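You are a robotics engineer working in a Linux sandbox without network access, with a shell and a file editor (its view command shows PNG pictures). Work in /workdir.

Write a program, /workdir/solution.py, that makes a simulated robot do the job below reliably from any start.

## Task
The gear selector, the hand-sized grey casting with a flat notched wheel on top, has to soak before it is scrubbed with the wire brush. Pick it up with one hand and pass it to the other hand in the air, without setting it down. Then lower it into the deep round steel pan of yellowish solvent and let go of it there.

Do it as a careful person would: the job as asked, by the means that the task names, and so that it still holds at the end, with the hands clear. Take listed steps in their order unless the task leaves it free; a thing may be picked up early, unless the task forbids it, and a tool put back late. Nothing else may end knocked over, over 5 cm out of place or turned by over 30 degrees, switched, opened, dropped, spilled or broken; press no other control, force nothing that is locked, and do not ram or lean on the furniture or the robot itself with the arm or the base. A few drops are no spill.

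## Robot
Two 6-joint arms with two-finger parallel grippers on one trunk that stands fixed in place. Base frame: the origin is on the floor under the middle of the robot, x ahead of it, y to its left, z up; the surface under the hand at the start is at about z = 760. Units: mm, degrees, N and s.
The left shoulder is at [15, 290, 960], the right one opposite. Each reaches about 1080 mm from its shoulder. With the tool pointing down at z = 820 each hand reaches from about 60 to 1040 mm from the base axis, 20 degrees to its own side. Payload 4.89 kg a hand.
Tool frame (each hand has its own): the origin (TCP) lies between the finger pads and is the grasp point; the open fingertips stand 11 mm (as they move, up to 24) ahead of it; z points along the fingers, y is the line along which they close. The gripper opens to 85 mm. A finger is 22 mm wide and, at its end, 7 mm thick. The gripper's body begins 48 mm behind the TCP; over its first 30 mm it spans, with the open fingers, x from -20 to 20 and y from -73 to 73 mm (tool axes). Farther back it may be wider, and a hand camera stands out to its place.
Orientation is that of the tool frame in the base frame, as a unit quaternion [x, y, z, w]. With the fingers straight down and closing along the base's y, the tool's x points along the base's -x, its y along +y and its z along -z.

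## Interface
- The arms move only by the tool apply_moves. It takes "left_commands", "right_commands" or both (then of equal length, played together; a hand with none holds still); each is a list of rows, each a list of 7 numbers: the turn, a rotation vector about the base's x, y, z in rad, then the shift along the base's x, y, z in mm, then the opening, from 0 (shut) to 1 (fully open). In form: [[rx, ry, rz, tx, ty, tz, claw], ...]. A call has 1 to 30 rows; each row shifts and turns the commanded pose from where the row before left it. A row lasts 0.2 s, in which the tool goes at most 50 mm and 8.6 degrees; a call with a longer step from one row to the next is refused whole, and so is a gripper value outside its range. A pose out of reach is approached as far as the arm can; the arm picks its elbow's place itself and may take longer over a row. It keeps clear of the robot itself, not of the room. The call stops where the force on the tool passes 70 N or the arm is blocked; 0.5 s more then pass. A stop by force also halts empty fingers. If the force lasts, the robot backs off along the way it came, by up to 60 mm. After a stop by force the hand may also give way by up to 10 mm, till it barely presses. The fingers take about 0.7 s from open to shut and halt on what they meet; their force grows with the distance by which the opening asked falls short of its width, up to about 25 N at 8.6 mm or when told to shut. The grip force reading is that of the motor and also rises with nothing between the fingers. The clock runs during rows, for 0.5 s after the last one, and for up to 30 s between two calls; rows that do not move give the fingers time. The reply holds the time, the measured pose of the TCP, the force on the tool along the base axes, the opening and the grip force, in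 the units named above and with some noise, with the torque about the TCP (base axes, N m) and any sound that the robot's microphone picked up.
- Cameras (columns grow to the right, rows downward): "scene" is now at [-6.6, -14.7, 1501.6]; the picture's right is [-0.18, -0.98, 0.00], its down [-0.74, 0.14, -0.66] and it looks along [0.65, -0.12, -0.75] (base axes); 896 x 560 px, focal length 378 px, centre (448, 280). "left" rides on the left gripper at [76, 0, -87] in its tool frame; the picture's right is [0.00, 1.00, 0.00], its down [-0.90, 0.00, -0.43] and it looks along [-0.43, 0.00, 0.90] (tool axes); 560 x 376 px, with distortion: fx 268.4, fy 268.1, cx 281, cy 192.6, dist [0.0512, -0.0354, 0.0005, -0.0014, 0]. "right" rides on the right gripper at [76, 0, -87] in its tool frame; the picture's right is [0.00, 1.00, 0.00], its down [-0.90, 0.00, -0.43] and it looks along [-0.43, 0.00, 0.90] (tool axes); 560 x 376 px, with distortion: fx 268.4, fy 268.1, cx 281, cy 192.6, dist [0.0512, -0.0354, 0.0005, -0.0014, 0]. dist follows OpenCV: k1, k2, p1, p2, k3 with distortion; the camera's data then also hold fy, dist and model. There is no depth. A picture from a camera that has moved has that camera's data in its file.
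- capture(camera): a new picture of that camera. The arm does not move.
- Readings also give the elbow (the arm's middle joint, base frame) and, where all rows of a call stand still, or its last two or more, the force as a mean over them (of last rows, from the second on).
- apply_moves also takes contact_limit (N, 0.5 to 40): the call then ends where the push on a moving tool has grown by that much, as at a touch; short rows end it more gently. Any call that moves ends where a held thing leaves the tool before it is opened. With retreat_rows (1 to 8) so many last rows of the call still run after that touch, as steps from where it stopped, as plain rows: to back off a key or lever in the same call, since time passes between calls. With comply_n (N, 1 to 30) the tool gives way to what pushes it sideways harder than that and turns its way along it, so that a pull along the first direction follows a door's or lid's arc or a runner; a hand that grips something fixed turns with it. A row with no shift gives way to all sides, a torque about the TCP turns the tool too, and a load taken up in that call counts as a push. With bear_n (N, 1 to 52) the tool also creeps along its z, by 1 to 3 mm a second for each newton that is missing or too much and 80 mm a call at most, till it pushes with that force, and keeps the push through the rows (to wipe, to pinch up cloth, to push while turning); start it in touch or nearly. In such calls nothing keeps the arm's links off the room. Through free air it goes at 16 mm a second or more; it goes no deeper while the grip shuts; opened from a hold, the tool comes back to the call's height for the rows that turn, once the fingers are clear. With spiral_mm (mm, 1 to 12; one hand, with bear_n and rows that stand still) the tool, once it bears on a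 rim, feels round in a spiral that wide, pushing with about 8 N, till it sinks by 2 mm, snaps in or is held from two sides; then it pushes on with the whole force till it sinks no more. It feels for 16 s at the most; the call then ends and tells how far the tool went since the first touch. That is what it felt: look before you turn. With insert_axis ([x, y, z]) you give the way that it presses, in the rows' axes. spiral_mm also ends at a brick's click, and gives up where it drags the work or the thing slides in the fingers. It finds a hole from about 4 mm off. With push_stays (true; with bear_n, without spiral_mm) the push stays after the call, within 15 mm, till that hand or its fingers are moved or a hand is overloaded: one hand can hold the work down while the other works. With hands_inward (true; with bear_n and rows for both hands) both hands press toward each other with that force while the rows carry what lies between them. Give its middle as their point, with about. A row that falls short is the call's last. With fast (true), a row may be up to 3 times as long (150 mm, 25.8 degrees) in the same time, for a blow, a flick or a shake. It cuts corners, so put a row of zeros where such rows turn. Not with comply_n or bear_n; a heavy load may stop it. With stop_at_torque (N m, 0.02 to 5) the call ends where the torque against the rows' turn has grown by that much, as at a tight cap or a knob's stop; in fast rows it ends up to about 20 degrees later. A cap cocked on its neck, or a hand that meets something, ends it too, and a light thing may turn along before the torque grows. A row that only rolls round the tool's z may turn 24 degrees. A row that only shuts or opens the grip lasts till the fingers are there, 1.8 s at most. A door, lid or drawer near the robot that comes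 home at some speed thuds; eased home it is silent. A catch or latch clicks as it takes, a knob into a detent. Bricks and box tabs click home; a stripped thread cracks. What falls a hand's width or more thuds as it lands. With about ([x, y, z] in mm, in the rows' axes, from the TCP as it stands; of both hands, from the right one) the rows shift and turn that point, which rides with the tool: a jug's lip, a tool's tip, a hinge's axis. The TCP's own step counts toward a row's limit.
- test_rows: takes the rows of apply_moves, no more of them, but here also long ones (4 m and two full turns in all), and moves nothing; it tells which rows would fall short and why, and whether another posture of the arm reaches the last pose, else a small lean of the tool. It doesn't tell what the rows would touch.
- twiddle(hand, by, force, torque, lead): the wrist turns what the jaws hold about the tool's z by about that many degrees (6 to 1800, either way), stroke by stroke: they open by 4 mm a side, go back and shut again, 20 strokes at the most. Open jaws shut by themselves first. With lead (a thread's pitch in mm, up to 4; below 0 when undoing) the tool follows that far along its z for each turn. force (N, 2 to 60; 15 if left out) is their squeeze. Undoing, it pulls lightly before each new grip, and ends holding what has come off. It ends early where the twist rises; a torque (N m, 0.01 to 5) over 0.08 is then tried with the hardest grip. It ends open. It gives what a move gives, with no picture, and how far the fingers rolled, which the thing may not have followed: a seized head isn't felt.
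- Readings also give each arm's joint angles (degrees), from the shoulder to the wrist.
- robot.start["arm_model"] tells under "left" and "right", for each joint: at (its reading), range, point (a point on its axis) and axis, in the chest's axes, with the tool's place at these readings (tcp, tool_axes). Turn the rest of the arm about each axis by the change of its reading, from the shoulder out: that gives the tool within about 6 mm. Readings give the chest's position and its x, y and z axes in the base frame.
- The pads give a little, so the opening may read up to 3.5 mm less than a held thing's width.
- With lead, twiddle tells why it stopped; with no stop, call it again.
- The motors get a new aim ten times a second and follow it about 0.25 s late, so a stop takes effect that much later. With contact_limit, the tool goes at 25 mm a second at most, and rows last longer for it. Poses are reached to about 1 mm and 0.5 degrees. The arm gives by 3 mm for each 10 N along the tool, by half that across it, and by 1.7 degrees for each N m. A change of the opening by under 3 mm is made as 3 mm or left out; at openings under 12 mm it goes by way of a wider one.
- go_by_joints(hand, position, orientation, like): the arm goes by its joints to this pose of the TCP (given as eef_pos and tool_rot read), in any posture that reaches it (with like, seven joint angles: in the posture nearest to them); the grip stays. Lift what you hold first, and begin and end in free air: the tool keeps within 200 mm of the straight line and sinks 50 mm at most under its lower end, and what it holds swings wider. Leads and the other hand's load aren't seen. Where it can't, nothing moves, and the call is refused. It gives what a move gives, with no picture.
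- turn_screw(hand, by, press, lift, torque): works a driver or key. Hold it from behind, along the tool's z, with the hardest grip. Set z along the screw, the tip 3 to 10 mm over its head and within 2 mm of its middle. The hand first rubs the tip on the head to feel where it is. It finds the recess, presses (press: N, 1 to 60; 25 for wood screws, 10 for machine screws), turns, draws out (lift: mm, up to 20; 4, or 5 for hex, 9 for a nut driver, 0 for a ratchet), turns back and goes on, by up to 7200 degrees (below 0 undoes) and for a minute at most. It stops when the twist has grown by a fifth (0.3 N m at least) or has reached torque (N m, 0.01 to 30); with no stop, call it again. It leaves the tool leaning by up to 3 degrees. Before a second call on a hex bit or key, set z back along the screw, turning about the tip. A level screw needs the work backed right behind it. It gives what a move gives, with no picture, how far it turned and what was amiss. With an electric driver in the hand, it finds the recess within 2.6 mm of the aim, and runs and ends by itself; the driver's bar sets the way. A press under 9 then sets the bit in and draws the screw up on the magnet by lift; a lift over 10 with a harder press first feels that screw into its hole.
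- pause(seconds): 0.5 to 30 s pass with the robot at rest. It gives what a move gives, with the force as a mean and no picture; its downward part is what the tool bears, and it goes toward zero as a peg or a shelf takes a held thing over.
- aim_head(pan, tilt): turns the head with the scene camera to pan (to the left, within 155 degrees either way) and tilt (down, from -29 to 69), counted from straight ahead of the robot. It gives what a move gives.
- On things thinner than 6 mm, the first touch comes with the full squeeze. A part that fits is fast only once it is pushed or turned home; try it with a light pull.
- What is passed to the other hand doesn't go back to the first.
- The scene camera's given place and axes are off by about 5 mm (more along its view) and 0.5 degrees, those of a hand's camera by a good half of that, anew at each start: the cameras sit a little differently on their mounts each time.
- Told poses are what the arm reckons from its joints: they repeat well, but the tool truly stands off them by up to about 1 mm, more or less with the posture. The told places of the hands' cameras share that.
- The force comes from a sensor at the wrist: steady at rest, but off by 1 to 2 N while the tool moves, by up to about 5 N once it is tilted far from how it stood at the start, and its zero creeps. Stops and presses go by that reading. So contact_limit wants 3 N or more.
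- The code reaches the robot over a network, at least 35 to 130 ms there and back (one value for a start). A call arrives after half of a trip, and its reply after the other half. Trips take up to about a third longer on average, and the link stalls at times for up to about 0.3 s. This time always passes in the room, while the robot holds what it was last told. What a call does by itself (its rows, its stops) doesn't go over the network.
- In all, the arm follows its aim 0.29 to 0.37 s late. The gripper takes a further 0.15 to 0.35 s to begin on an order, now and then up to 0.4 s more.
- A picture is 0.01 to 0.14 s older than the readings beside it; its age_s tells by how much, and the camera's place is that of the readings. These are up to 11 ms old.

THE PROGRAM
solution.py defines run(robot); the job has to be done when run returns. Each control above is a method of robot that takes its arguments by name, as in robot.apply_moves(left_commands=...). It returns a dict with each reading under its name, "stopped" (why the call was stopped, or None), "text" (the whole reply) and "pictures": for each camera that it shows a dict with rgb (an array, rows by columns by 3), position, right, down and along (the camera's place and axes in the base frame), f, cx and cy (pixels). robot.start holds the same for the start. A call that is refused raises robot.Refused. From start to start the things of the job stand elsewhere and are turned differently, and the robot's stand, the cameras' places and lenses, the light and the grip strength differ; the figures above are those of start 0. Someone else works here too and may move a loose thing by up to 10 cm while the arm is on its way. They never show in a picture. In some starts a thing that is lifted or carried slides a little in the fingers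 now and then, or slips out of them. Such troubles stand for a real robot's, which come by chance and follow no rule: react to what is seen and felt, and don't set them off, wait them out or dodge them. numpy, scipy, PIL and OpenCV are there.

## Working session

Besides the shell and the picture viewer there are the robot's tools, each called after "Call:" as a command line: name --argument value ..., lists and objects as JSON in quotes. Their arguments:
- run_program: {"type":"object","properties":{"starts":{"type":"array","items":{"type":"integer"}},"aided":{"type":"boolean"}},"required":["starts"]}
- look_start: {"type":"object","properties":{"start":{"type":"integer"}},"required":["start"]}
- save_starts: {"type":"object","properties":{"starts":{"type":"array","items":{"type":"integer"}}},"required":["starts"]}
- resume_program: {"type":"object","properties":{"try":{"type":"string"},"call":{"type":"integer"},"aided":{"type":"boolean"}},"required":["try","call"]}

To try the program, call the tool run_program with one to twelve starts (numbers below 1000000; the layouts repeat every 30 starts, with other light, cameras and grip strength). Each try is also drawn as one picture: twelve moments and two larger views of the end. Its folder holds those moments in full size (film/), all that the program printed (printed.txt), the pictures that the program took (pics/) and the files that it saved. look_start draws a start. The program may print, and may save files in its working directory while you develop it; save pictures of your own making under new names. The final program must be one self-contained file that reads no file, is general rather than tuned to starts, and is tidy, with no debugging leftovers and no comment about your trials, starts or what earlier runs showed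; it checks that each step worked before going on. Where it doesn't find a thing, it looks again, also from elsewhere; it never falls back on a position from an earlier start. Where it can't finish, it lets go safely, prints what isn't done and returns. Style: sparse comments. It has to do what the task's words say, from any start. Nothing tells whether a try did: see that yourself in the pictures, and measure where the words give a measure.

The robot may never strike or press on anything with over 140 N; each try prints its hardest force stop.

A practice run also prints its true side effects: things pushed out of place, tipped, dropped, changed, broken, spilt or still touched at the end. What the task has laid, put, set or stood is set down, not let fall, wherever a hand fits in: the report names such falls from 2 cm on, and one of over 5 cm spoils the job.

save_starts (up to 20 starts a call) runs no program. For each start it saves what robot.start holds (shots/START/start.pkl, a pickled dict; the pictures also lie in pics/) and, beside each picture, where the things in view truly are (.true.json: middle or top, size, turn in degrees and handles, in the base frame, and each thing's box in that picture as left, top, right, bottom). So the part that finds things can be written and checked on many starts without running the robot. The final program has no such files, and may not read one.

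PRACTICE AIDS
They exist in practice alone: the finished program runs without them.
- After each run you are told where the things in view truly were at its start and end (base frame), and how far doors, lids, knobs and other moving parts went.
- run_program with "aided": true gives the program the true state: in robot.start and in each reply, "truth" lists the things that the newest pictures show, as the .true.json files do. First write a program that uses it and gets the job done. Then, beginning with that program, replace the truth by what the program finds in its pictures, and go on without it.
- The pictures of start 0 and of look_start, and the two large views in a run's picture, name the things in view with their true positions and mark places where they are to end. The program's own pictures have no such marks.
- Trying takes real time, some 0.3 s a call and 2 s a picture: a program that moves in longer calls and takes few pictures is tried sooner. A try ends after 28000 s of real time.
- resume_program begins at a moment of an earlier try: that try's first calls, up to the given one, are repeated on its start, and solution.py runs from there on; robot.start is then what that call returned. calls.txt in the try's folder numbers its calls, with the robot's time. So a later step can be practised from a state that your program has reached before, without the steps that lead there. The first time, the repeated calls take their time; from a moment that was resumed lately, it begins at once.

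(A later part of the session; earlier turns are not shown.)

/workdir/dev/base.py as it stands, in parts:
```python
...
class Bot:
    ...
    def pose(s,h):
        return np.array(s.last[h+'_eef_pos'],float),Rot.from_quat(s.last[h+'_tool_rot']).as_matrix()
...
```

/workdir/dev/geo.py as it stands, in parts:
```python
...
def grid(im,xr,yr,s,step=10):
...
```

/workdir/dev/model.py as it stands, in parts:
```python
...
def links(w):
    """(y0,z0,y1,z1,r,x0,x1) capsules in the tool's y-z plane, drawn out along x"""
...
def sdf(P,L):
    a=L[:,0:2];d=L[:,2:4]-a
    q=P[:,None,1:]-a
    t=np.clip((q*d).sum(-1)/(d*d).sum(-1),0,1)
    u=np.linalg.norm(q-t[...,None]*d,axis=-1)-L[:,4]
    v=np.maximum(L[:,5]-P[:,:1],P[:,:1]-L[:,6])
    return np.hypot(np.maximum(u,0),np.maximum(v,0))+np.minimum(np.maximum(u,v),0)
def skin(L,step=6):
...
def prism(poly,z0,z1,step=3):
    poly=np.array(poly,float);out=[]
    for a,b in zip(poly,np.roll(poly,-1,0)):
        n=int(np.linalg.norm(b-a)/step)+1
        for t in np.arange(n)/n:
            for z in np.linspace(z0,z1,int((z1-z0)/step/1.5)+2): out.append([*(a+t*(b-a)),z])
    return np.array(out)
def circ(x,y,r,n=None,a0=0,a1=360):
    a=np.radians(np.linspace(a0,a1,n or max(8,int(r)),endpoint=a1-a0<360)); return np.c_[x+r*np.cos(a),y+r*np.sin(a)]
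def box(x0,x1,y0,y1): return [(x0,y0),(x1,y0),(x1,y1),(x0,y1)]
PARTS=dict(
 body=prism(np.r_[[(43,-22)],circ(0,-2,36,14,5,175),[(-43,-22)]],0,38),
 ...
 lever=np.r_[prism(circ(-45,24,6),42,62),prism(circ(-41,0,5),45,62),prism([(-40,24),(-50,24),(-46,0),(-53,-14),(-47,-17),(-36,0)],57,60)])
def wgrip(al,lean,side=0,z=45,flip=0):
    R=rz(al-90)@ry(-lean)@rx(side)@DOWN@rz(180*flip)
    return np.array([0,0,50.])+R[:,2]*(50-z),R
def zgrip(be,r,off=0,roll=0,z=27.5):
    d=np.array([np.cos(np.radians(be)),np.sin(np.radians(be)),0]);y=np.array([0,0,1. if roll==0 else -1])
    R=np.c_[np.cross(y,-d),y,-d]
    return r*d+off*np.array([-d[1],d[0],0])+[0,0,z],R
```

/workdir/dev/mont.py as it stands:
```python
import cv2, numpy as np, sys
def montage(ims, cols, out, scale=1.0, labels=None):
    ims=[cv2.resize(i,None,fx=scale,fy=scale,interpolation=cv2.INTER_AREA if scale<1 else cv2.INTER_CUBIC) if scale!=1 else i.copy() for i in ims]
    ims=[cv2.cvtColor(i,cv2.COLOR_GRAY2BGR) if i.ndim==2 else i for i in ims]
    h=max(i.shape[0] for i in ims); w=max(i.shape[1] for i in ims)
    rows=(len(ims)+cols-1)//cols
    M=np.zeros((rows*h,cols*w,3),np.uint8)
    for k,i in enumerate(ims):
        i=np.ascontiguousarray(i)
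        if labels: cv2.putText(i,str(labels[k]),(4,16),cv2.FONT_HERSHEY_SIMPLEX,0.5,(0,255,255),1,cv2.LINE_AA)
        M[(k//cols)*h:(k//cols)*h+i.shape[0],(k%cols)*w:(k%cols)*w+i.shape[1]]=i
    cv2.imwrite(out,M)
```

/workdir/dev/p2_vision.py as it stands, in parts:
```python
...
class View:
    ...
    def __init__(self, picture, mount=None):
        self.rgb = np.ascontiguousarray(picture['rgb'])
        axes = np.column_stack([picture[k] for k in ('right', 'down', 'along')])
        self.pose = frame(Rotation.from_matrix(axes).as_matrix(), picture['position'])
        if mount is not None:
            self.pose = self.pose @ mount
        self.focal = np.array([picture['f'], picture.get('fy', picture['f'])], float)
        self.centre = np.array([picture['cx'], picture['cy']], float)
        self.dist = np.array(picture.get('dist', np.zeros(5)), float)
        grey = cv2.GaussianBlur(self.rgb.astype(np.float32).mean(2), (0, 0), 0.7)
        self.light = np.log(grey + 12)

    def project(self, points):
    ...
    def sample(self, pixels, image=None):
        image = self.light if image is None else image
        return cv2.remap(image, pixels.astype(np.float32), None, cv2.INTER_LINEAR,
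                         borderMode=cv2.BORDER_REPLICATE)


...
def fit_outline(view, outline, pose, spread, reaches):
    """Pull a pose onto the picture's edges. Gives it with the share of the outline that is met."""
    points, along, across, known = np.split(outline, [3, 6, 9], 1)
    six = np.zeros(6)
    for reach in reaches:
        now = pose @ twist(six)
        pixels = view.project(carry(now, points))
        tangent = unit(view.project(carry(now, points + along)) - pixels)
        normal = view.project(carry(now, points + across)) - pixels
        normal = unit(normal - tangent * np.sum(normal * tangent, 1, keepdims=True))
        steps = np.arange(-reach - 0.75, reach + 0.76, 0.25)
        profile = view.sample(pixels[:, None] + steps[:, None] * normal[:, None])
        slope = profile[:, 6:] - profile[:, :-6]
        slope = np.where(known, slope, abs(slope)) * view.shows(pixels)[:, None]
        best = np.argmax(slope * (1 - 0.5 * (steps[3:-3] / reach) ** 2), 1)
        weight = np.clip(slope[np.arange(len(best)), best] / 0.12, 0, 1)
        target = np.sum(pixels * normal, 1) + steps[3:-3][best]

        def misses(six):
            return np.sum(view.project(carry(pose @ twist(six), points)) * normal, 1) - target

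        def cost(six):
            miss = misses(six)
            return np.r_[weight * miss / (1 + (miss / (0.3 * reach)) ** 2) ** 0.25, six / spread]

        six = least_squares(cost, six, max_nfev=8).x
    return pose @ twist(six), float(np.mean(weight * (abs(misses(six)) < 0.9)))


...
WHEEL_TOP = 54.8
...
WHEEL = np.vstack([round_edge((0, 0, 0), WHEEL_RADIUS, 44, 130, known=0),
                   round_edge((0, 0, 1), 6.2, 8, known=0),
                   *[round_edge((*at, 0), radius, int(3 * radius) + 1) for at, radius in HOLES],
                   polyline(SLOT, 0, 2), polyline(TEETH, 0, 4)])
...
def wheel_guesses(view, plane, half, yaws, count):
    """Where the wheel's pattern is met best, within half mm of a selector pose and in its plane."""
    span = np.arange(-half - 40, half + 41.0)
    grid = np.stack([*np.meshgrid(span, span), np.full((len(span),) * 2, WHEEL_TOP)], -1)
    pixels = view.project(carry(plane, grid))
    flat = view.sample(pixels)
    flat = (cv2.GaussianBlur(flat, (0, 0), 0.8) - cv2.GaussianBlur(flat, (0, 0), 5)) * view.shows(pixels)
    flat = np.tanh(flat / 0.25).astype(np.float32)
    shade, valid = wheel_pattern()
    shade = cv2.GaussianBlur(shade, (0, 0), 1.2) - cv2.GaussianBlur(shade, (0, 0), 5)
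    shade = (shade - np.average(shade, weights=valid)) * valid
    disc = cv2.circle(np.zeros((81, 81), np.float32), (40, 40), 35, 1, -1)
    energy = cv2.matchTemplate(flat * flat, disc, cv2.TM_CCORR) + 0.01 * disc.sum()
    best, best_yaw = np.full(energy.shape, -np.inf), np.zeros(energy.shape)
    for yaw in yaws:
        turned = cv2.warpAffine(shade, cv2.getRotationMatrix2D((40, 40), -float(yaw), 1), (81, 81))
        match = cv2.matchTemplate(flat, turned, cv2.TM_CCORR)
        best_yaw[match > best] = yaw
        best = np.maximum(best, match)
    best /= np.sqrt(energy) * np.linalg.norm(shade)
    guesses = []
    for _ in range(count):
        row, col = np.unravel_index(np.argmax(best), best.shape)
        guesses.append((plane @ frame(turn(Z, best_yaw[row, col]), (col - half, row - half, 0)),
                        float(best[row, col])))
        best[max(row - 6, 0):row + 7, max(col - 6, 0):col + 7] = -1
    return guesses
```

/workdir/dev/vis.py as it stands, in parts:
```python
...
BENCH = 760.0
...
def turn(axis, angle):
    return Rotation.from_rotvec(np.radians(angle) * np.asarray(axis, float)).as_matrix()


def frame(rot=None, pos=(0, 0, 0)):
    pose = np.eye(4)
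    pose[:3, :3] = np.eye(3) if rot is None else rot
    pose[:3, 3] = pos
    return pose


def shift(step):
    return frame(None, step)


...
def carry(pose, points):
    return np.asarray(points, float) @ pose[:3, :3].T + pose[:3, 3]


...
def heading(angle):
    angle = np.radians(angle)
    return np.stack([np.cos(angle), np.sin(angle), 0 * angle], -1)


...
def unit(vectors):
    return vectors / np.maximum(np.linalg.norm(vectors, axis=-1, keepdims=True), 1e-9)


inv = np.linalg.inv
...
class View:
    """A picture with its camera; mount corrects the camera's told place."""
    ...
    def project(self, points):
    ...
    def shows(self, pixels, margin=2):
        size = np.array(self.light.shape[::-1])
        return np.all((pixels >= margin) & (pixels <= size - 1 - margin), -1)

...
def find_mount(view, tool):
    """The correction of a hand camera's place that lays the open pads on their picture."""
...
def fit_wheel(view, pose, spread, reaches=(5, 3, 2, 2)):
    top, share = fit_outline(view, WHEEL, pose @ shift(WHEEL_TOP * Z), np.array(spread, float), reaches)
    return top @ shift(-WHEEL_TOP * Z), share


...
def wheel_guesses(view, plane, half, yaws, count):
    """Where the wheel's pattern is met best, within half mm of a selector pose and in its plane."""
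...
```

```bash
cd /workdir; cat > dev/util.py <<'E'
import sys,pickle,time,json
sys.path.insert(0,'/workdir/dev')
from vis import *
from mont import montage
np.set_printoptions(suppress=True,linewidth=200)
def tool(s,h): return frame(Rotation.from_quat(s[h+'_tool_rot']).as_matrix(),s[h+'_eef_pos'])
def six(m): return np.r_[m[:3,3],np.degrees(Rotation.from_matrix(m[:3,:3]).as_rotvec())].round(1)
def thing(t,name):
    for o in t or []:
        if o['name']==name: return o
def true_pose(t):
    w=thing(t,'selector wheel');g=thing(t,'gear selector')
    if w is None or g is None: return None
    z=unit(np.array(w['axis'],float))
    x=heading(g['yaw']*1.);x[2]=-(x@z)/z[2];x=unit(x)
    return frame(np.c_[x,np.cross(z,x),z],np.array(w['pivot'])-50*z)
def mount_of(i,h):
    s=pickle.load(open(f'/workdir/shots/{i}/start.pkl','rb')); return find_mount(View(s['pictures'][h]),tool(s,h))[0]
def overlay(v,pts,S=3,col=(0,255,0),im=None,gamma=0.7):
    if im is None:
        im=cv2.resize(v.rgb[...,::-1],None,fx=S,fy=S,interpolation=cv2.INTER_CUBIC); im=(255*(im/255.)**gamma).astype(np.uint8)
    for u in v.project(pts): cv2.circle(im,(int(round(u[0]*S+(S-1)/2)),int(round(u[1]*S+(S-1)/2))),1,col,-1)
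    return im
def crop(im,c,w,h):
    im=cv2.copyMakeBorder(im,h,h,w,w,0);c=np.clip(np.round(c).astype(int),0,[im.shape[1]-2*w,im.shape[0]-2*h])
    return im[c[1]+h//2:c[1]+h//2+h,c[0]+w//2:c[0]+w//2+w]
E
cat > /tmp/t.py <<'E'
import sys;sys.path.insert(0,'dev')
from util import *
L=pickle.load(open('runs/003_start9/log.pkl','rb'));m=mount_of(9,'left')
for l in L:
    v=View(l['pic'],m);T=true_pose(l['truth'])
    t=time.time()
    G=wheel_guesses(v,shift((760,120,BENCH)),250,np.arange(0,360,6),3)
    t1=time.time()
    F=[fit_wheel(v,g,[9,9,9,3,3,20]) for g,s in G]
    print(l['tag'],[round(s,2) for g,s in G],[round(s,2) for g,s in F],six(inv(T)@F[0][0]),round(t1-t,1),round(time.time()-t1,1))
for i in range(30):
    s=pickle.load(open(f'shots/{i}/start.pkl','rb'));v=View(s['pictures']['left'],mount_of(i,'left'))
    g=thing(json.load(open(f'shots/{i}/pics/000_scene.true.json'))['things'],'gear selector')
    T=frame(turn(Z,g['yaw']),g['centre'])@shift((-0.6,-2.1,-28.5))
    u=v.project(carry(T,[0,0,55]))
    if not v.shows(u,15): continue
    G=wheel_guesses(v,shift((800,120,BENCH)),300,np.arange(0,360,6),3)
    F=[fit_wheel(v,g,[9,9,9,3,3,20]) for g,s in G]
    print(i,u.round(),[round(s,2) for g,s in G],[round(s,2) for g,s in F],six(inv(T)@G[0][0]),six(inv(T)@F[0][0]))
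E
python /tmp/t.py
```

```text
top330 [0.71, 0.34, 0.32] [0.83, 0.33, 0.26] [-0.9 -0.1  5.9 -0.3 -0.1  0.4] 0.3 0.1
top230 [0.7, 0.33, 0.32] [0.83, 0.19, 0.22] [-1.  -1.   2.7 -0.7  0.5  0.4] 0.2 0.1
a0 [0.69, 0.36, 0.36] [0.76, 0.37, 0.3] [-2.7  3.   5.   0.3  1.6  0.3] 0.2 0.1
a45 [0.67, 0.33, 0.33] [0.84, 0.31, 0.27] [-2.2  1.   3.4  0.4  0.1  0.3] 0.3 0.1
a90 [0.65, 0.36, 0.33] [0.85, 0.23, 0.25] [ 0.7 -1.   1.4 -0.1 -1.4  0.1] 0.3 0.1
a135 [0.64, 0.36, 0.32] [0.8, 0.21, 0.3] [-0.  -2.4  2.9 -1.1 -0.6 -0.1] 0.2 0.1
a90 [0.66, 0.38, 0.33] [0.85, 0.26, 0.31] [ 0.5 -0.8  1.8  0.  -1.3  0.1] 0.2 0.1
a0 [0.71, 0.34, 0.34] [0.77, 0.26, 0.39] [-2.   2.8  4.4  0.3  0.9  0.4] 0.3 0.1
a-45 [0.68, 0.42, 0.32] [0.75, 0.28, 0.25] [0.1 2.7 4.  0.5 0.3 0.5] 0.3 0.1
a-90 [0.68, 0.34, 0.32] [0.84, 0.26, 0.28] [-2.   1.5  1.3  1.   2.2 -0.2] 0.2 0.1
a-135 [0.65, 0.34, 0.3] [0.97, 0.24, 0.17] [-0.7 -0.4  1.5 -0.8  1.7  0.8] 0.2 0.1
x [0.66, 0.35, 0.33] [0.84, 0.27, 0.39] [-1.6  1.1  1.4  0.3  2.4  0.1] 0.3 0.1
l-90 [0.62, 0.35, 0.32] [0.87, 0.45, 0.32] [-0.9  0.9  0.7 -0.3  2.   0.4] 0.3 0.1
l-45 [0.55, 0.32, 0.32] [0.84, 0.45, 0.42] [-1.5  1.8  0.9 -0.6  1.8 -0.5] 0.3 0.1
l0 [0.65, 0.32, 0.31] [0.83, 0.33, 0.38] [-2.2  2.7  2.3 -1.   0.2  1.2] 0.3 0.1
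l30 [0.6, 0.35, 0.32] [0.79, 0.46, 0.4] [-2.7  1.2  2.1 -0.9 -0.1  0.9] 0.2 0.1
end [0.66, 0.33, 0.32] [0.77, 0.33, 0.35] [-3.5  4.2  9.5 -1.1  1.4  1.3] 0.2 0.1
0 [305. 291.] [0.69, 0.35, 0.33] [0.89, 0.31, 0.28] [1.6 1.8 0.5 0.  0.  1. ] [ 5.3  2.3  5.6  1.8  1.5 -0.7]
1 [295. 345.] [0.56, 0.34, 0.31] [0.89, 0.33, 0.24] [-2.7 -0.6  0.5  0.   0.  -0. ] [-8.6 -0.2  5.4 -0.  -0.8  0.1]
3 [351. 285.] [0.61, 0.36, 0.33] [0.8, 0.39, 0.18] [-3.6 -1.7  0.5  0.   0.  -3. ] [-10.7  -2.4   8.8   0.8  -0.2   0.4]
4 [205. 270.] [0.42, 0.34, 0.32] [0.67, 0.37, 0.34] [-2.9  1.1  0.5  0.   0.   1. ] [-3.6  3.4  4.4 -0.8 -0.9  1.1]
5 [196. 253.] [0.35, 0.33, 0.32] [0.55, 0.4, 0.35] [ 3.5 -1.9  0.5  0.   0.   0. ] [ 0.1 -2.2 -0.7 -0.2  2.8  0.3]
6 [182. 316.] [0.38, 0.32, 0.31] [0.77, 0.31, 0.3] [-0.4 -4.5  0.5  0.   0.  -0. ] [ 0.2 -6.4  2.2  1.  -0.7 -2.2]
7 [240. 326.] [0.5, 0.33, 0.33] [0.93, 0.34, 0.42] [1.5 2.4 0.5 0.  0.  1. ] [ 5.4  3.1  4.5 -0.2  1.6 -1.3]
8 [253. 305.] [0.52, 0.34, 0.33] [0.77, 0.24, 0.39] [-0.4 -1.8  0.5  0.   0.  -3. ] [-1.4 -4.1  6.3  3.8 -1.9 -3.2]
9 [214. 266.] [0.67, 0.34, 0.34] [0.86, 0.56, 0.27] [-2.  -0.4  0.5  0.   0.  -1. ] [-1.2  6.6  8.5 -0.6  0.8  0.8]
10 [347. 280.] [0.63, 0.33, 0.33] [0.82, 0.38, 0.25] [-0.4  1.9  0.5  0.   0.  -2. ] [-3.1  6.2  6.  -1.1 -0.1  0.6]
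11 [196. 263.] [0.35, 0.35, 0.33] [0.32, 0.29, 0.55] [-109.8   39.3    0.5    0.     0.   152. ] [-108.2   43.7    7.6    3.8    0.7  148.3]
12 [271. 275.] [0.6, 0.33, 0.31] [0.8, 0.35, 0.3] [ 1.5  1.7  0.5  0.   0.  -2. ] [ 6.8 -0.1 10.   3.6  3.  -1.9]
14 [256. 298.] [0.7, 0.34, 0.34] [0.93, 0.34, 0.39] [-3.7 -1.8  0.5  0.   0.  -1. ] [ 2.9 -0.5  7.7  0.5  1.4 -1.3]
16 [257. 301.] [0.58, 0.33, 0.32] [0.85, 0.44, 0.3] [-1.7 -0.1  0.5  0.   0.   2. ] [-8.8  3.5  8.5 -1.   0.   0.4]
17 [169. 288.] [0.32, 0.31, 0.3] [0.27, 0.32, 0.23] [ 250.3 -168.9    0.5   -0.    -0.  -151. ] [ 250.7 -169.2   -1.3   -0.5    0.1 -151.3]
18 [236. 334.] [0.47, 0.34, 0.34] [0.81, 0.4, 0.47] [-1.8 -2.4  0.5  0.   0.   1. ] [-3.1 -2.9  3.2  4.3 -1.6 -3.2]
19 [324. 293.] [0.6, 0.36, 0.34] [0.88, 0.4, 0.55] [-0.  -3.   0.5  0.   0.  -2. ] [-5.6 -4.4  7.3  0.1 -1.4 -0.6]
20 [307. 295.] [0.63, 0.34, 0.34] [0.91, 0.37, 0.34] [-0.1  0.2  0.5  0.   0.  -4. ] [ 5.8  1.1  7.4  2.2  1.6 -1.2]
21 [234. 345.] [0.55, 0.33, 0.32] [0.9, 0.21, 0.35] [-1.  -2.6  0.5  0.   0.  -2. ] [-3.8  3.2  5.8 -1.5 -0.5  1. ]
23 [319. 319.] [0.66, 0.32, 0.31] [0.91, 0.5, 0.32] [ 1.3  0.9  0.5  0.   0.  -1. ] [ 7.8  1.8  6.3  1.2  1.3 -1. ]
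24 [268. 299.] [0.7, 0.36, 0.33] [0.89, 0.4, 0.32] [-1.1  0.6  0.5  0.   0.   1. ] [-6.7  3.8  6.9 -0.2 -0.2  0.6]
26 [299. 318.] [0.56, 0.38, 0.33] [0.84, 0.44, 0.29] [-3.5 -1.   0.5  0.   0.   2. ] [-7.9 -3.7  5.4  0.6 -0.6 -0. ]
27 [190. 320.] [0.52, 0.31, 0.31] [0.77, 0.28, 0.36] [-6.2 -3.1  0.5  0.   0.  -1. ] [-10.4  -1.9   5.2   0.2  -1.5   0.4]
28 [ 60. 348.] [0.34, 0.32, 0.32] [0.45, 0.23, 0.25] [104.7 -12.8   0.5   0.    0.   46. ] [106.2 -10.7   1.2   3.1  -1.8  42.9]
29 [164. 295.] [0.33, 0.32, 0.32] [0.32, 0.29, 0.38] [-212.7  225.3    0.5    0.     0.   174. ] [-211.2  223.1   -7.9    1.4   -0.3  173. ]
```

```bash
cd /workdir; python - <<'E'
s=open('dev/p2_vision.py').read()
s=s.replace("""        grey = cv2.GaussianBlur(self.rgb.astype(np.float32).mean(2), (0, 0), 0.7)
        self.light = np.log(grey + 12)
""","""        self.grey = cv2.GaussianBlur(self.rgb.astype(np.float32).mean(2), (0, 0), 0.6) + 12
""").replace("self.light","self.grey")
s=s.replace("slope = profile[:, 6:] - profile[:, :-6]","slope = (profile[:, 6:] - profile[:, :-6]) / profile.mean(1, keepdims=True)")
s=s.replace("flat = view.sample(pixels)\n","flat = np.log(view.sample(pixels))\n")
open('dev/p2_vision.py','w').write(s)
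E
cat dev/p1_geometry.py dev/p2_vision.py > dev/vis.py
cat > /tmp/t.py <<'E'
import sys;sys.path.insert(0,'dev')
from util import *
L=pickle.load(open('runs/003_start9/log.pkl','rb'));m=mount_of(9,'left');print(six(m))
for l in L:
    v=View(l['pic'],m);T=true_pose(l['truth'])
    F=fit_wheel(v,T,[9,9,9,3,3,20]);F2=fit_wheel(v,T,[9,9,.3,.1,.1,20])
    print(l['tag'],round(F[1],2),six(inv(T)@F[0]),round(F2[1],2),six(inv(T)@F2[0]))
ims=[]
import glob
for f in sorted(glob.glob('runs/00[4-7]*/log.pkl')):
  L=pickle.load(open(f,'rb'));m=mount_of(int(f.split('start')[1].split('/')[0]),'left')
  for l in L:
    T=true_pose(l['truth'])
    if l['cam']!='left' or T is None: continue
    v=View(l['pic'],m)
    F=fit_wheel(v,T,[9,9,9,6,6,20])
    print(f[5:15],l['tag'],round(np.linalg.norm(v.pose[:3,3]-carry(T,[0,0,55]))),round(F[1],2),six(inv(T@shift(55*Z))@F[0]@shift(55*Z)))
    if l['tag'] in('lift','pre60') and len(ims)<6: ims.append(crop(overlay(v,carry(F[0]@shift(WHEEL_TOP*Z),WHEEL[:,:3]),2.5),v.project(carry(T,[0,0,55]))*2.5,600,480))
montage(ims,3,'view/a.png')
E
python /tmp/t.py
```

```text
[ 2.9  1.3 -2.7 -0.   0.   0.2]
top330 0.95 [-0.4 -0.5  3.8 -0.2  0.   0.5] 0.95 [-0.4 -0.5  0.1 -0.  -0.   0.4]
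top230 0.94 [-0.5 -0.9  1.8 -0.4  0.3  0.4] 0.94 [-0.3 -0.6  0.2 -0.  -0.   0.3]
a0 0.86 [-2.1  2.1  4.2  0.1  1.3  0.4] 0.81 [-0.5 -0.4  0.2 -0.  -0.   0.6]
a45 0.89 [-1.4  0.7  2.8  0.3  0.1  0.4] 0.84 [-0.2 -0.4  0.3 -0.  -0.   0.4]
a90 0.94 [ 0.8 -0.7  1.1 -0.1 -1.   0.2] 0.9 [ 0.4 -0.6  0.3  0.  -0.   0.2]
a135 0.95 [ 0.2 -1.2  2.  -0.5 -0.5  0.1] 0.97 [ 0.5 -0.   0.3  0.  -0.   0.1]
a90 0.95 [ 0.7 -0.3  1.5  0.2 -1.   0.3] 0.91 [ 0.4 -0.4  0.3  0.  -0.   0.2]
a0 0.86 [-1.7  1.9  3.6  0.1  1.   0.3] 0.81 [-0.4 -0.3  0.2 -0.  -0.   0.4]
a-45 0.89 [-0.2  1.5  2.8  0.4  0.5  0.3] 0.84 [-0.4  0.1  0.3 -0.   0.   0.3]
a-90 0.95 [-2.   0.4  0.8  0.   1.8  0.2] 0.92 [-0.6  0.3  0.3 -0.   0.   0.3]
a-135 0.97 [-1.1 -0.1  0.7 -0.8  1.5  0.8] 0.96 [0.1 0.6 0.2 0.  0.  0.4]
x 0.95 [-2.   0.3  0.6 -0.2  1.8  0.4] 0.9 [-0.4  0.4  0.2 -0.   0.   0.3]
l-90 0.93 [-0.4  0.5  1.  -0.3  1.4  0.4] 0.91 [-0.1  0.7  0.4 -0.   0.1  0.4]
l-45 0.88 [-1.1  1.   0.8 -0.6  1.3 -0.1] 0.88 [-0.3  0.9  0.2 -0.   0.1  0.7]
l0 0.9 [-1.6  2.   2.2 -0.8  0.2  0.8] 0.89 [-0.7 -0.2  0.3 -0.  -0.   1.7]
l30 0.88 [-1.9  0.6  2.  -0.9  0.   0.9] 0.76 [ 0.  -0.4  0.2 -0.  -0.   1.8]
end 0.8 [-2.4  2.6  7.4 -1.   1.1  0.9] 0.85 [-0.8 -1.   0.1 -0.  -0.   0.5]
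004_start9 pre120 218 0.92 [-0.  -0.4  1.7  0.1 -0.9  0.1]
004_start9 pre60 163 0.91 [-0.2 -0.5  0.8  0.1 -1.2  0.2]
004_start9 pre30 137 0.83 [-0.1 -0.4  0.2  0.9 -0.2  0.4]
004_start9 at 110 0.75 [-0.3 -0.5  0.1  0.8 -0.1  0.3]
004_start9 shut 110 0.74 [-0.1 -0.  -0.1  0.5 -0.5  0.3]
004_start9 lift 111 0.78 [-0.1  0.1  0.6  0.2 -0.6  0.2]
004_start9 end 117 0.8 [ 0.  -1.3  0.2 -0.1 -1.   0. ]
005_start0 pre120 247 0.89 [ 2.2  1.   1.5  0.5  1.4 -0.3]
005_start0 pre40 185 0.8 [ 1.6  0.2 -0.   0.1  0.8 -0.2]
005_start0 at 166 0.75 [ 1.   0.   0.1  0.2  0.6 -0.3]
005_start0 shut 170 0.59 [-0.4  0.5 -0.8 -0.2  0.9 -0.1]
005_start0 lift30 174 0.68 [-1.2 -0.1 -0.2  0.4  0.7 -0.8]
005_start0 lift120 178 0.57 [ 1.   0.2 -0.1  0.   0.7 -0.9]
005_start0 carry 179 0.57 [ 1.4  0.5 -0.2  0.1  0.4 -0.8]
005_start0 turn 178 0.56 [ 0.7  0.4 -0.2 -0.6  0.8 -1. ]
005_start0 wait 178 0.59 [ 0.8  0.5 -0.2 -0.7  0.7 -1. ]
005_start0 carry 228 0.13 [-1.6  0.3 -0.4  2.3 -4.5  4. ]
005_start0 back 282 0.0 [ 0. -0.  0.  0. -0.  0.]
005_start1 pre120 246 0.87 [ 2.4  0.6  2.8  0.6  1.3 -0.7]
005_start1 pre40 185 0.76 [ 2.3  0.3  1.6  0.2  0.7 -1. ]
005_start1 at 168 0.73 [ 1.3  0.1  1.2  0.3  0.6 -0.8]
005_start1 shut 171 0.63 [ 0.5 -0.1  1.1 -0.2  0.5 -0.7]
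005_start1 lift30 171 0.64 [ 3.7  0.6  2.3  0.4  0.2 -1.8]
005_start1 lift120 171 0.62 [ 1.9  0.9  1.1  0.1  0.4 -0.9]
005_start1 carry 171 0.64 [ 3.   0.2  1.2 -0.1  0.3 -1.2]
005_start1 turn 171 0.61 [ 0.7 -0.2  1.4 -0.2  1.1 -0.3]
005_start1 wait 171 0.63 [ 1.8 -0.5  1.   0.   0.8 -1.3]
005_start1 carry 171 0.59 [ 2.7  0.1  1.3 -0.2  0.7 -0.8]
005_start1 back 171 0.64 [ 2.1  0.5  1.2 -0.3  0.3 -0.7]
005_start5 pre120 253 0.88 [ 1.5 -0.1  1.7  0.2  1.6 -0.2]
005_start5 pre40 189 0.73 [ 2.8 -0.2  1.8  0.1  0.9 -0.6]
005_start5 at 172 0.74 [ 0.2 -0.2  0.4  0.   0.9 -0.4]
005_start5 shut 175 0.62 [-1.1 -0.3 -0.4  0.2  1.2 -0.8]
005_start5 lift30 178 0.65 [-2.9 -0.4 -0.7 -0.3  1.1 -0.6]
005_start5 lift120 178 0.62 [-2.5 -0.7 -0.6 -0.1  0.7 -0.4]
005_start5 carry 178 0.61 [-6.3 -0.3 -1.4  0.   1.9 -0.6]
005_start5 turn 179 0.63 [-4.3  0.1 -0.8  0.4  1.  -0.2]
005_start5 wait 179 0.63 [-4.2  0.6 -1.4  0.5  1.2  0. ]
005_start5 carry 179 0.63 [-4.9 -0.4 -1.2  0.6  1.3  0. ]
005_start5 back 223 0.87 [ 0.8  0.2  3.   0.6  1.4 -2.5]
005_start9 pre120 249 0.91 [ 0.3  0.7  0.4 -0.2  1.6  0.4]
005_start9 pre40 188 0.78 [ 0.3  0.3  0.7 -0.5  1.1  0.4]
005_start9 at 169 0.77 [ 0.4  0.4  0.6 -0.   0.9  0.4]
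005_start9 shut 172 0.64 [ 0.   0.2  0.6 -0.8  1.   0.1]
005_start9 lift30 172 0.63 [ 1.  -0.   0.6 -0.5  0.7  0. ]
005_start9 lift120 172 0.65 [-0.1  0.1  0.3 -0.7  1.2 -0.4]
005_start9 carry 172 0.63 [ 2.   0.7  0.6 -0.4  0.6 -0.7]
005_start9 turn 172 0.63 [-0.2 -0.5  0.4 -1.   0.8 -0.5]
005_start9 wait 173 0.57 [ 2.8  0.6  1.9 -0.3  0.8 -1.4]
005_start9 carry 173 0.61 [ 3.5  0.1  2.  -0.1  0.8 -1.3]
005_start9 back 172 0.64 [ 0.9  0.2  0.5 -0.9  0.6 -0.8]
006_start0 pre120 211 0.91 [ 0.7  0.3  0.8  1.   3.4 -0.3]
006_start0 pre40 139 0.85 [ 1.1 -0.4 -0.6  0.7  2.3 -0.3]
006_start0 at 108 0.83 [ 0.2 -0.3 -0.3  0.6  1.4 -0.2]
006_start0 shut 108 0.82 [ 0.3 -0.6 -0.2  0.6  1.6 -0.2]
006_start0 lift30 139 0.69 [ 0.4  2.  -0.1  1.5  1.4 -0.1]
006_start0 lift120 216 0.87 [ 1.9 -0.3  1.3  1.1  4.7 -0.6]
006_start0 carry 363 0.18 [-2.9  2.4 -2.9 -3.5 -4.2 13.6]
006_start0 turn 328 0.92 [ 2.4 -0.6  1.6  0.4  1.2 -0.4]
006_start0 wait 328 0.93 [ 2.7 -1.   1.9  0.5  1.2 -0.5]
006_start0 carry 346 0.25 [ 4.1  4.3 -3.6  0.3 -2.8 -0.2]
006_start0 back 215 0.9 [ 1.3 -0.2  1.2  2.   4.1 -1. ]
006_start5 pre120 216 0.88 [ 0.4 -0.1  1.2  0.1  4.9 -0.1]
006_start5 pre40 144 0.8 [ 0.3 -0.2  0.4  0.3  2.9 -0.4]
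006_start5 at 112 0.8 [-0.5 -0.1  0.   0.1  1.6 -0.4]
006_start5 shut 113 0.82 [ 0.1 -0.1 -0.2  0.3  2.  -0.6]
006_start5 lift30 112 0.79 [-0.2 -0.4 -0.7  0.4  2.  -0.6]
006_start5 lift120 112 0.8 [-0.3  0.4 -0.4  0.4  2.1 -0.2]
006_start5 carry 112 0.8 [-0.1 -0.4 -0.3  0.5  1.9 -0.6]
006_start5 turn 115 0.78 [-0.8  0.1 -0.1  0.5  1.9  0. ]
006_start5 wait 115 0.76 [-0.2 -0.2 -0.4  0.5  1.9 -0.1]
006_start5 carry 115 0.77 [-0.4 -0.  -0.4  0.3  2.  -0.7]
006_start5 back 115 0.79 [-0.6 -0.  -0.3  0.   2.  -0.6]
007_start5 shut 159 0.22 [-0.5 -0.1  1.1 -4.   1.4  0.8]
007_start5 lift 176 0.6 [-1.7 -0.1  0.2 -0.9  0.7 -0.1]
007_start5 shaken 139 0.7 [-0.1 -0.5  0.8 -0.7  1.   0.4]
007_start5 after 166 0.78 [ 0.2 -0.6  1.1  0.4  4.   0.4]
007_start5 shut 166 0.25 [-2.1  0.4  0.1 -0.5  1.9 -1.9]
007_start5 lift 182 0.37 [-4.3  0.9 -0.5  1.5  1.4  0.2]
007_start5 shaken 194 0.28 [-5.9 -0.2  7.8 -2.2 -4.4  1.4]
007_start5 after 181 0.24 [-3.2 -0.5  1.3 -0.5 -0.7 -5. ]
```

View /workdir/view/a.png

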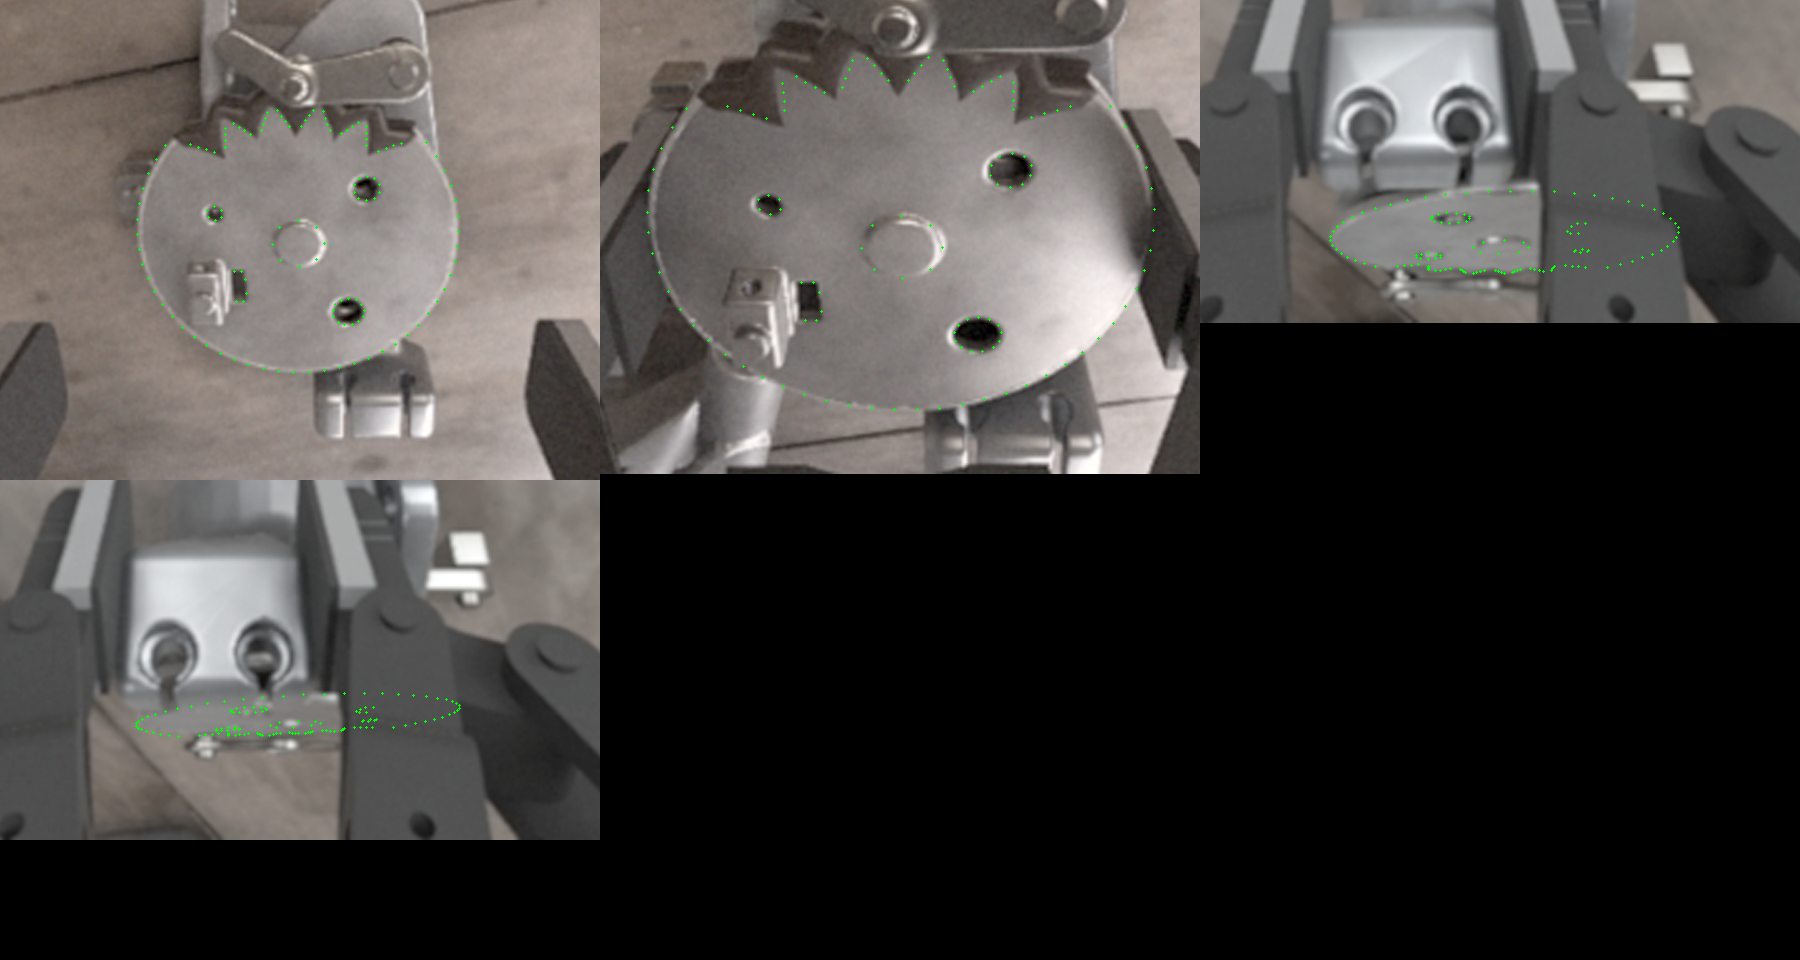

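```bash
cd /workdir; cat > /tmp/t.py <<'E'
import sys;sys.path.insert(0,'dev')
from util import *
from geo import grid
L=pickle.load(open('runs/004_start9/log.pkl','rb'));m=mount_of(9,'right')
def pv(i,o,ex,ey,xr,yr,s=5.5):
    l=L[i];v=View(l['pic'],m);T=true_pose(l['truth'])
    print(l['tag'],carry(inv(T),v.pose[:3,3]).round())
    xs=np.arange(xr[0],xr[1],1/s); ys=np.arange(yr[1],yr[0],-1/s)
    P=np.array(o)+xs[None,:,None]*ex+ys[:,None,None]*ey
    im=cv2.remap(np.ascontiguousarray(v.rgb[...,::-1]),v.project(carry(T,P)).astype(np.float32),None,cv2.INTER_CUBIC)
    return grid((255*(im/255.)**0.75).astype(np.uint8),xr,yr,s)
ims=[pv(12,(0,-23,0),X,Z,(-70,70),(-10,75)),pv(7,(0,0,0),Y,Z,(-70,70),(-10,75)),pv(9,(0,30,0),X,Z,(-70,70),(-10,75)),pv(15,(0,0,0),Y,Z,(-70,70),(-10,75)),
 pv(19,(0,0,0),X,Y,(-70,70),(-55,45)),pv(18,(0,0,0),X,Y,(-70,70),(-55,45))]
montage(ims,2,'view/a.png')
E
python /tmp/t.py
```

```text
s-45 [   4. -234.   36.]
s45 [-232.   -1.   22.]
s135 [ -1. 233.  26.]
s-180 [168. 166.  37.]
u135 [   6.  147. -125.]
u45 [-141.   -4. -127.]
```

View /workdir/view/a.png

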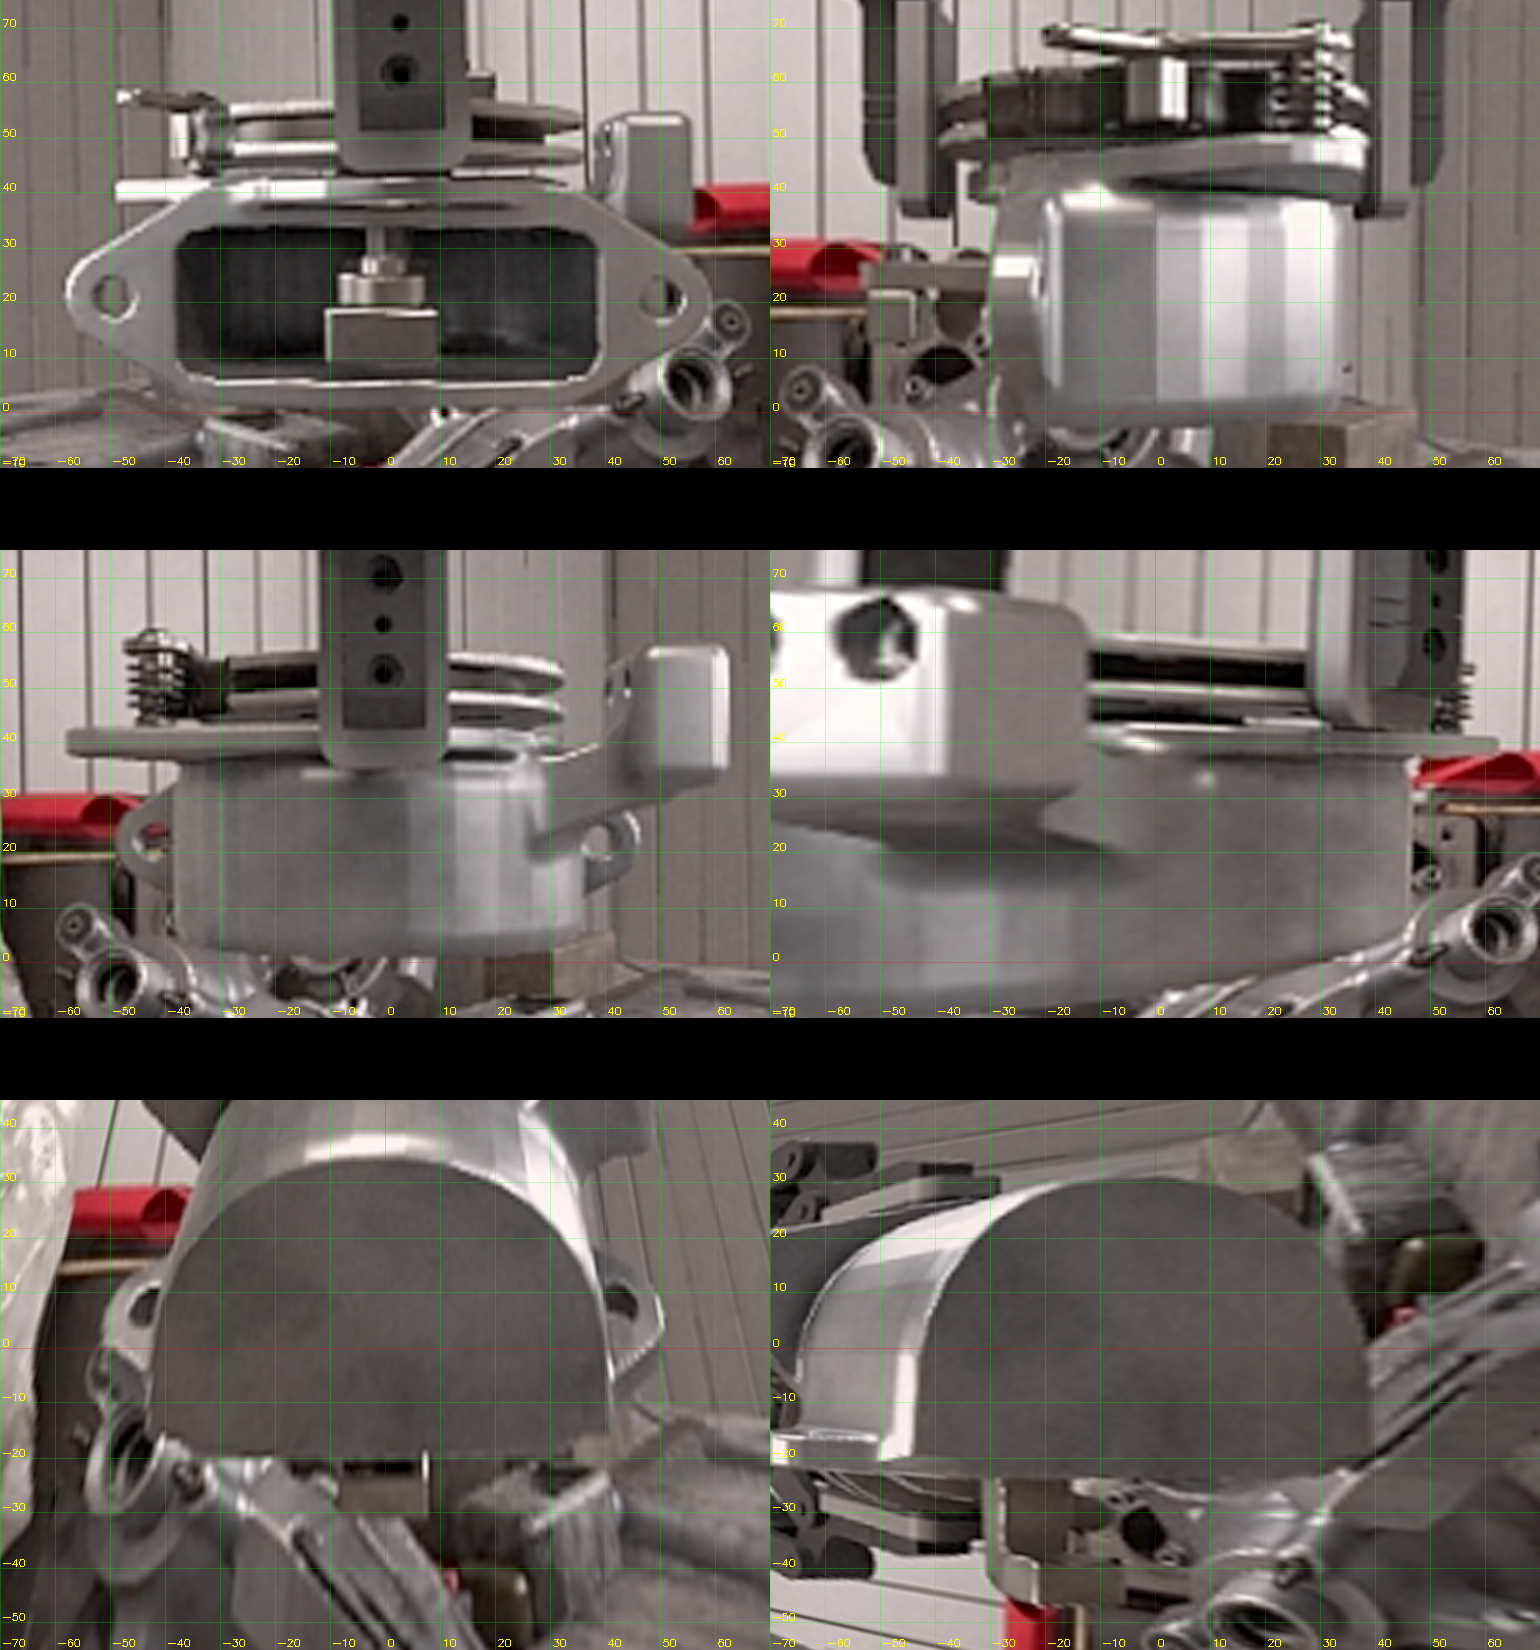

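```bash
cd /workdir; python - <<'E'
s=open('dev/model.py').read()
i=s.index('PARTS=dict(');j=s.index('def wgrip')
s=s[:i]+'''ell=circ(0,0,1,16,0,180)*[41.5,37.5]+[0,-5]
PARTS=dict(
 body=prism(np.r_[[(41.5,-23)],ell,[(-41.5,-23)]],0,38),
 flange=np.r_[prism(box(-36,36,-23,-17),0,42),prism(box(-48,48,-23,-17),9,33),prism(box(-59,59,-23,-17),17,25)],
 arm=np.r_[prism(box(-7,7,-53,-23),23,27),prism(box(-9,9,-52,-44),11,30)],
 plate=prism(np.r_[circ(0,0,34.5,18,-160,100),[(-25,32.5),(-52,29),(-58,25),(-60,18),(-57,9),(-48,0)]],38,42),
 wheel=prism(circ(0,0,38.5,40),45,55),
 clamp=prism(box(4,20,-27,-18),55,63),
 block=np.r_[prism(box(46,62,3.5,37.5),33,57),prism(box(30,46,12,28),24,44)],
 lever=np.r_[prism(circ(-42.5,23,6),42,62),prism(circ(-40,1,5),45,62),prism([(-37,24),(-48,24),(-45,0),(-52,-13),(-47,-16),(-35,0)],57,60)])
'''+s[j:]
open('dev/model.py','w').write(s)
E
cat > /tmp/t.py <<'E'
import sys
sys.path.insert(0,'dev')
from model import *
def clr(P,p,R,L): return sdf((P-p)@R,L).min()
allp=np.vstack(list(PARTS.values()))
LW=links(77)
raised=np.vstack([PARTS[k] for k in ('clamp','lever','block')]); raised=raised[raised[:,2]>56]
C=[]
L=links(55)
for be in list(range(40,141,5))+list(range(205,271,5)):
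  for r in (24,30):
    for off in range(-12,13,3):
        p,R=zgrip(be,r,off)
        c=min(clr(raised,p,R,L),clr(allp,p,R,L[[2,3,4,5,8,9,10,11,12,13,14,15,16]])+2)
        if c>2: C.append((c,be,r,off,p,R))
print(len(C))
P=np.vstack([v for k,v in PARTS.items() if k!='wheel'])
print('W vs part (z=47)')
for al in range(50,131,5):
    print(al,*['%3.0f'%clr(P,*wgrip(al,l,z=47),LW) for l in (-45,-30,-15,0,15,30,45)])
SW=skin(LW,8);SW=SW[SW[:,2]>-130]
L1=links(55);L2=links(68)
for l in (-35,-20,-10,0,10,20,35):
  row=[]
  for al in (60,70,80,90,100,110,120):
    p,R=wgrip(al,l,z=47); S=p+SW@R.T
    best=max((min(c,clr(S,q,Q,L2),clr(S,q,Q,L1)),be,r,off) for c,be,r,off,q,Q in C if abs((be-al+90)%180-90)>20)
    row.append('%4.1f(%3d,%2d,%3d)'%best)
  print('%3d'%l,*row)
E
time python /tmp/t.py
```

```text
279
W vs part (z=47)
50  -2  -2  -3  -4  -4  -4  -4
55  -1  -1  -1  -2  -3  -3  -3
60  -3   2   2   1  -1  -2  -2
65  -4   2   4   3   1   0   1
70  -2   4   1   3   4   3   2
75   0   1   1   3   3   2   1
80   2   0   1   3   2   0   0
85   1   0   1   3   1   0   1
90   0   0   1   3   1   0   0
95   1   0   1   3   1   0   0
100   0   0   2   3   1   0  -2
105   1   1   1   2   1   1  -3
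110  -0  -1  -1   0   1   0  -5
115  -2  -3  -2  -2  -1  -2  -6
120  -4  -4  -3  -3  -2  -2  -6
125  -4  -4  -4  -4  -4  -3  -5
130  -4  -4  -4  -4  -4  -5  -5
-35 12.3(105,30,  6)  9.3(105,30,  9)  6.4(110,30,  9)  8.4(235,30, -9) 10.3(240,30, -9) 10.3(240,30, -9) 10.3(240,30, -9)
-20 12.3(105,30,  6)  9.3(105,30,  9)  6.4(110,30,  9)  8.6(235,30, -6) 10.3(240,30, -9) 10.3(240,30, -9) 10.3(240,30, -9)
-10 12.3(105,30,  6)  7.9(110,30,  6)  4.4(115,30,  3)  6.9(235,30, -9) 10.3(240,30, -9) 10.3(240,30, -9) 10.3(240,30, -9)
  0  9.7(110,30,  3)  6.4(110,30,  9)  2.0(115,30,  9)  5.6(230,30, -9)  8.4(235,30, -9) 10.3(240,30, -9) 10.3(240,30, -9)
 10  6.7(110,30,  6)  3.4(110,30, 12) -1.1(115,30,  9)  3.4(225,30, -6)  6.1(230,30, -6)  8.9(240,30, -9) 11.0( 80,30, -9)
 20  4.5(110,30,  9)  1.3(115,30,  9) -3.5(115,30,  9)  0.7(230,30,-12)  4.9( 70,30, -6)  8.8( 80,30,-12) 13.1( 85,30,-12)
 35 -3.1(270,30, -9) -4.1(130,30, -9) -3.3( 55,30,  6)  0.9( 65,30, -3)  4.9( 70,30, -6)  8.8( 80,30,-12) 12.3( 85,30,-12)
real	0m26.571s
user	0m22.687s
sys	0m4.014s
```

```bash
cd /workdir; cat > /tmp/t.py <<'E'
import sys;sys.path.insert(0,'dev')
from util import *
ims=[];lab=[]
for i in (22,7,27,25,3,2):
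    s=pickle.load(open(f'shots/{i}/start.pkl','rb'))
    t=json.load(open(f'shots/{i}/pics/000_scene.true.json'))['things']
    g=thing(t,'gear selector');c=thing(t,'swing arm crankcase');f=thing(t,'flywheel side crankcase')
    print(i,g['centre'],g['yaw'],c and c['centre'],f and f['centre'])
    v=View(s['pictures']['scene']);u=v.project(g['centre'])
    ims.append(crop(overlay(v,[g['centre']],3),u*3,620,480));lab.append(i)
montage(ims,3,'view/a.png',1,lab)
print([ (o['name'],o.get('centre'),o.get('size')) for o in t])
E
python /tmp/t.py
```

```text
22 [1048.0, 197.0, 788.0] 95.0 None None
7 [1021.0, 193.0, 788.0] 161.0 None None
27 [965.0, 211.0, 788.0] -17.0 None None
25 [1034.0, 103.0, 788.0] -5.0 None None
3 [778.0, 282.0, 788.0] 3.0 None None
2 [974.0, 55.0, 788.0] 130.0 None None
[('gear selector', [974.0, 55.0, 788.0], [122.0, 72.0, 57.0]), ('parts wash pan', [485.0, -116.0, 798.0], [240.0, 234.0, 76.0]), ('wire brush', [744.0, -414.0, 775.0], [247.0, 20.0, 30.0])]
```

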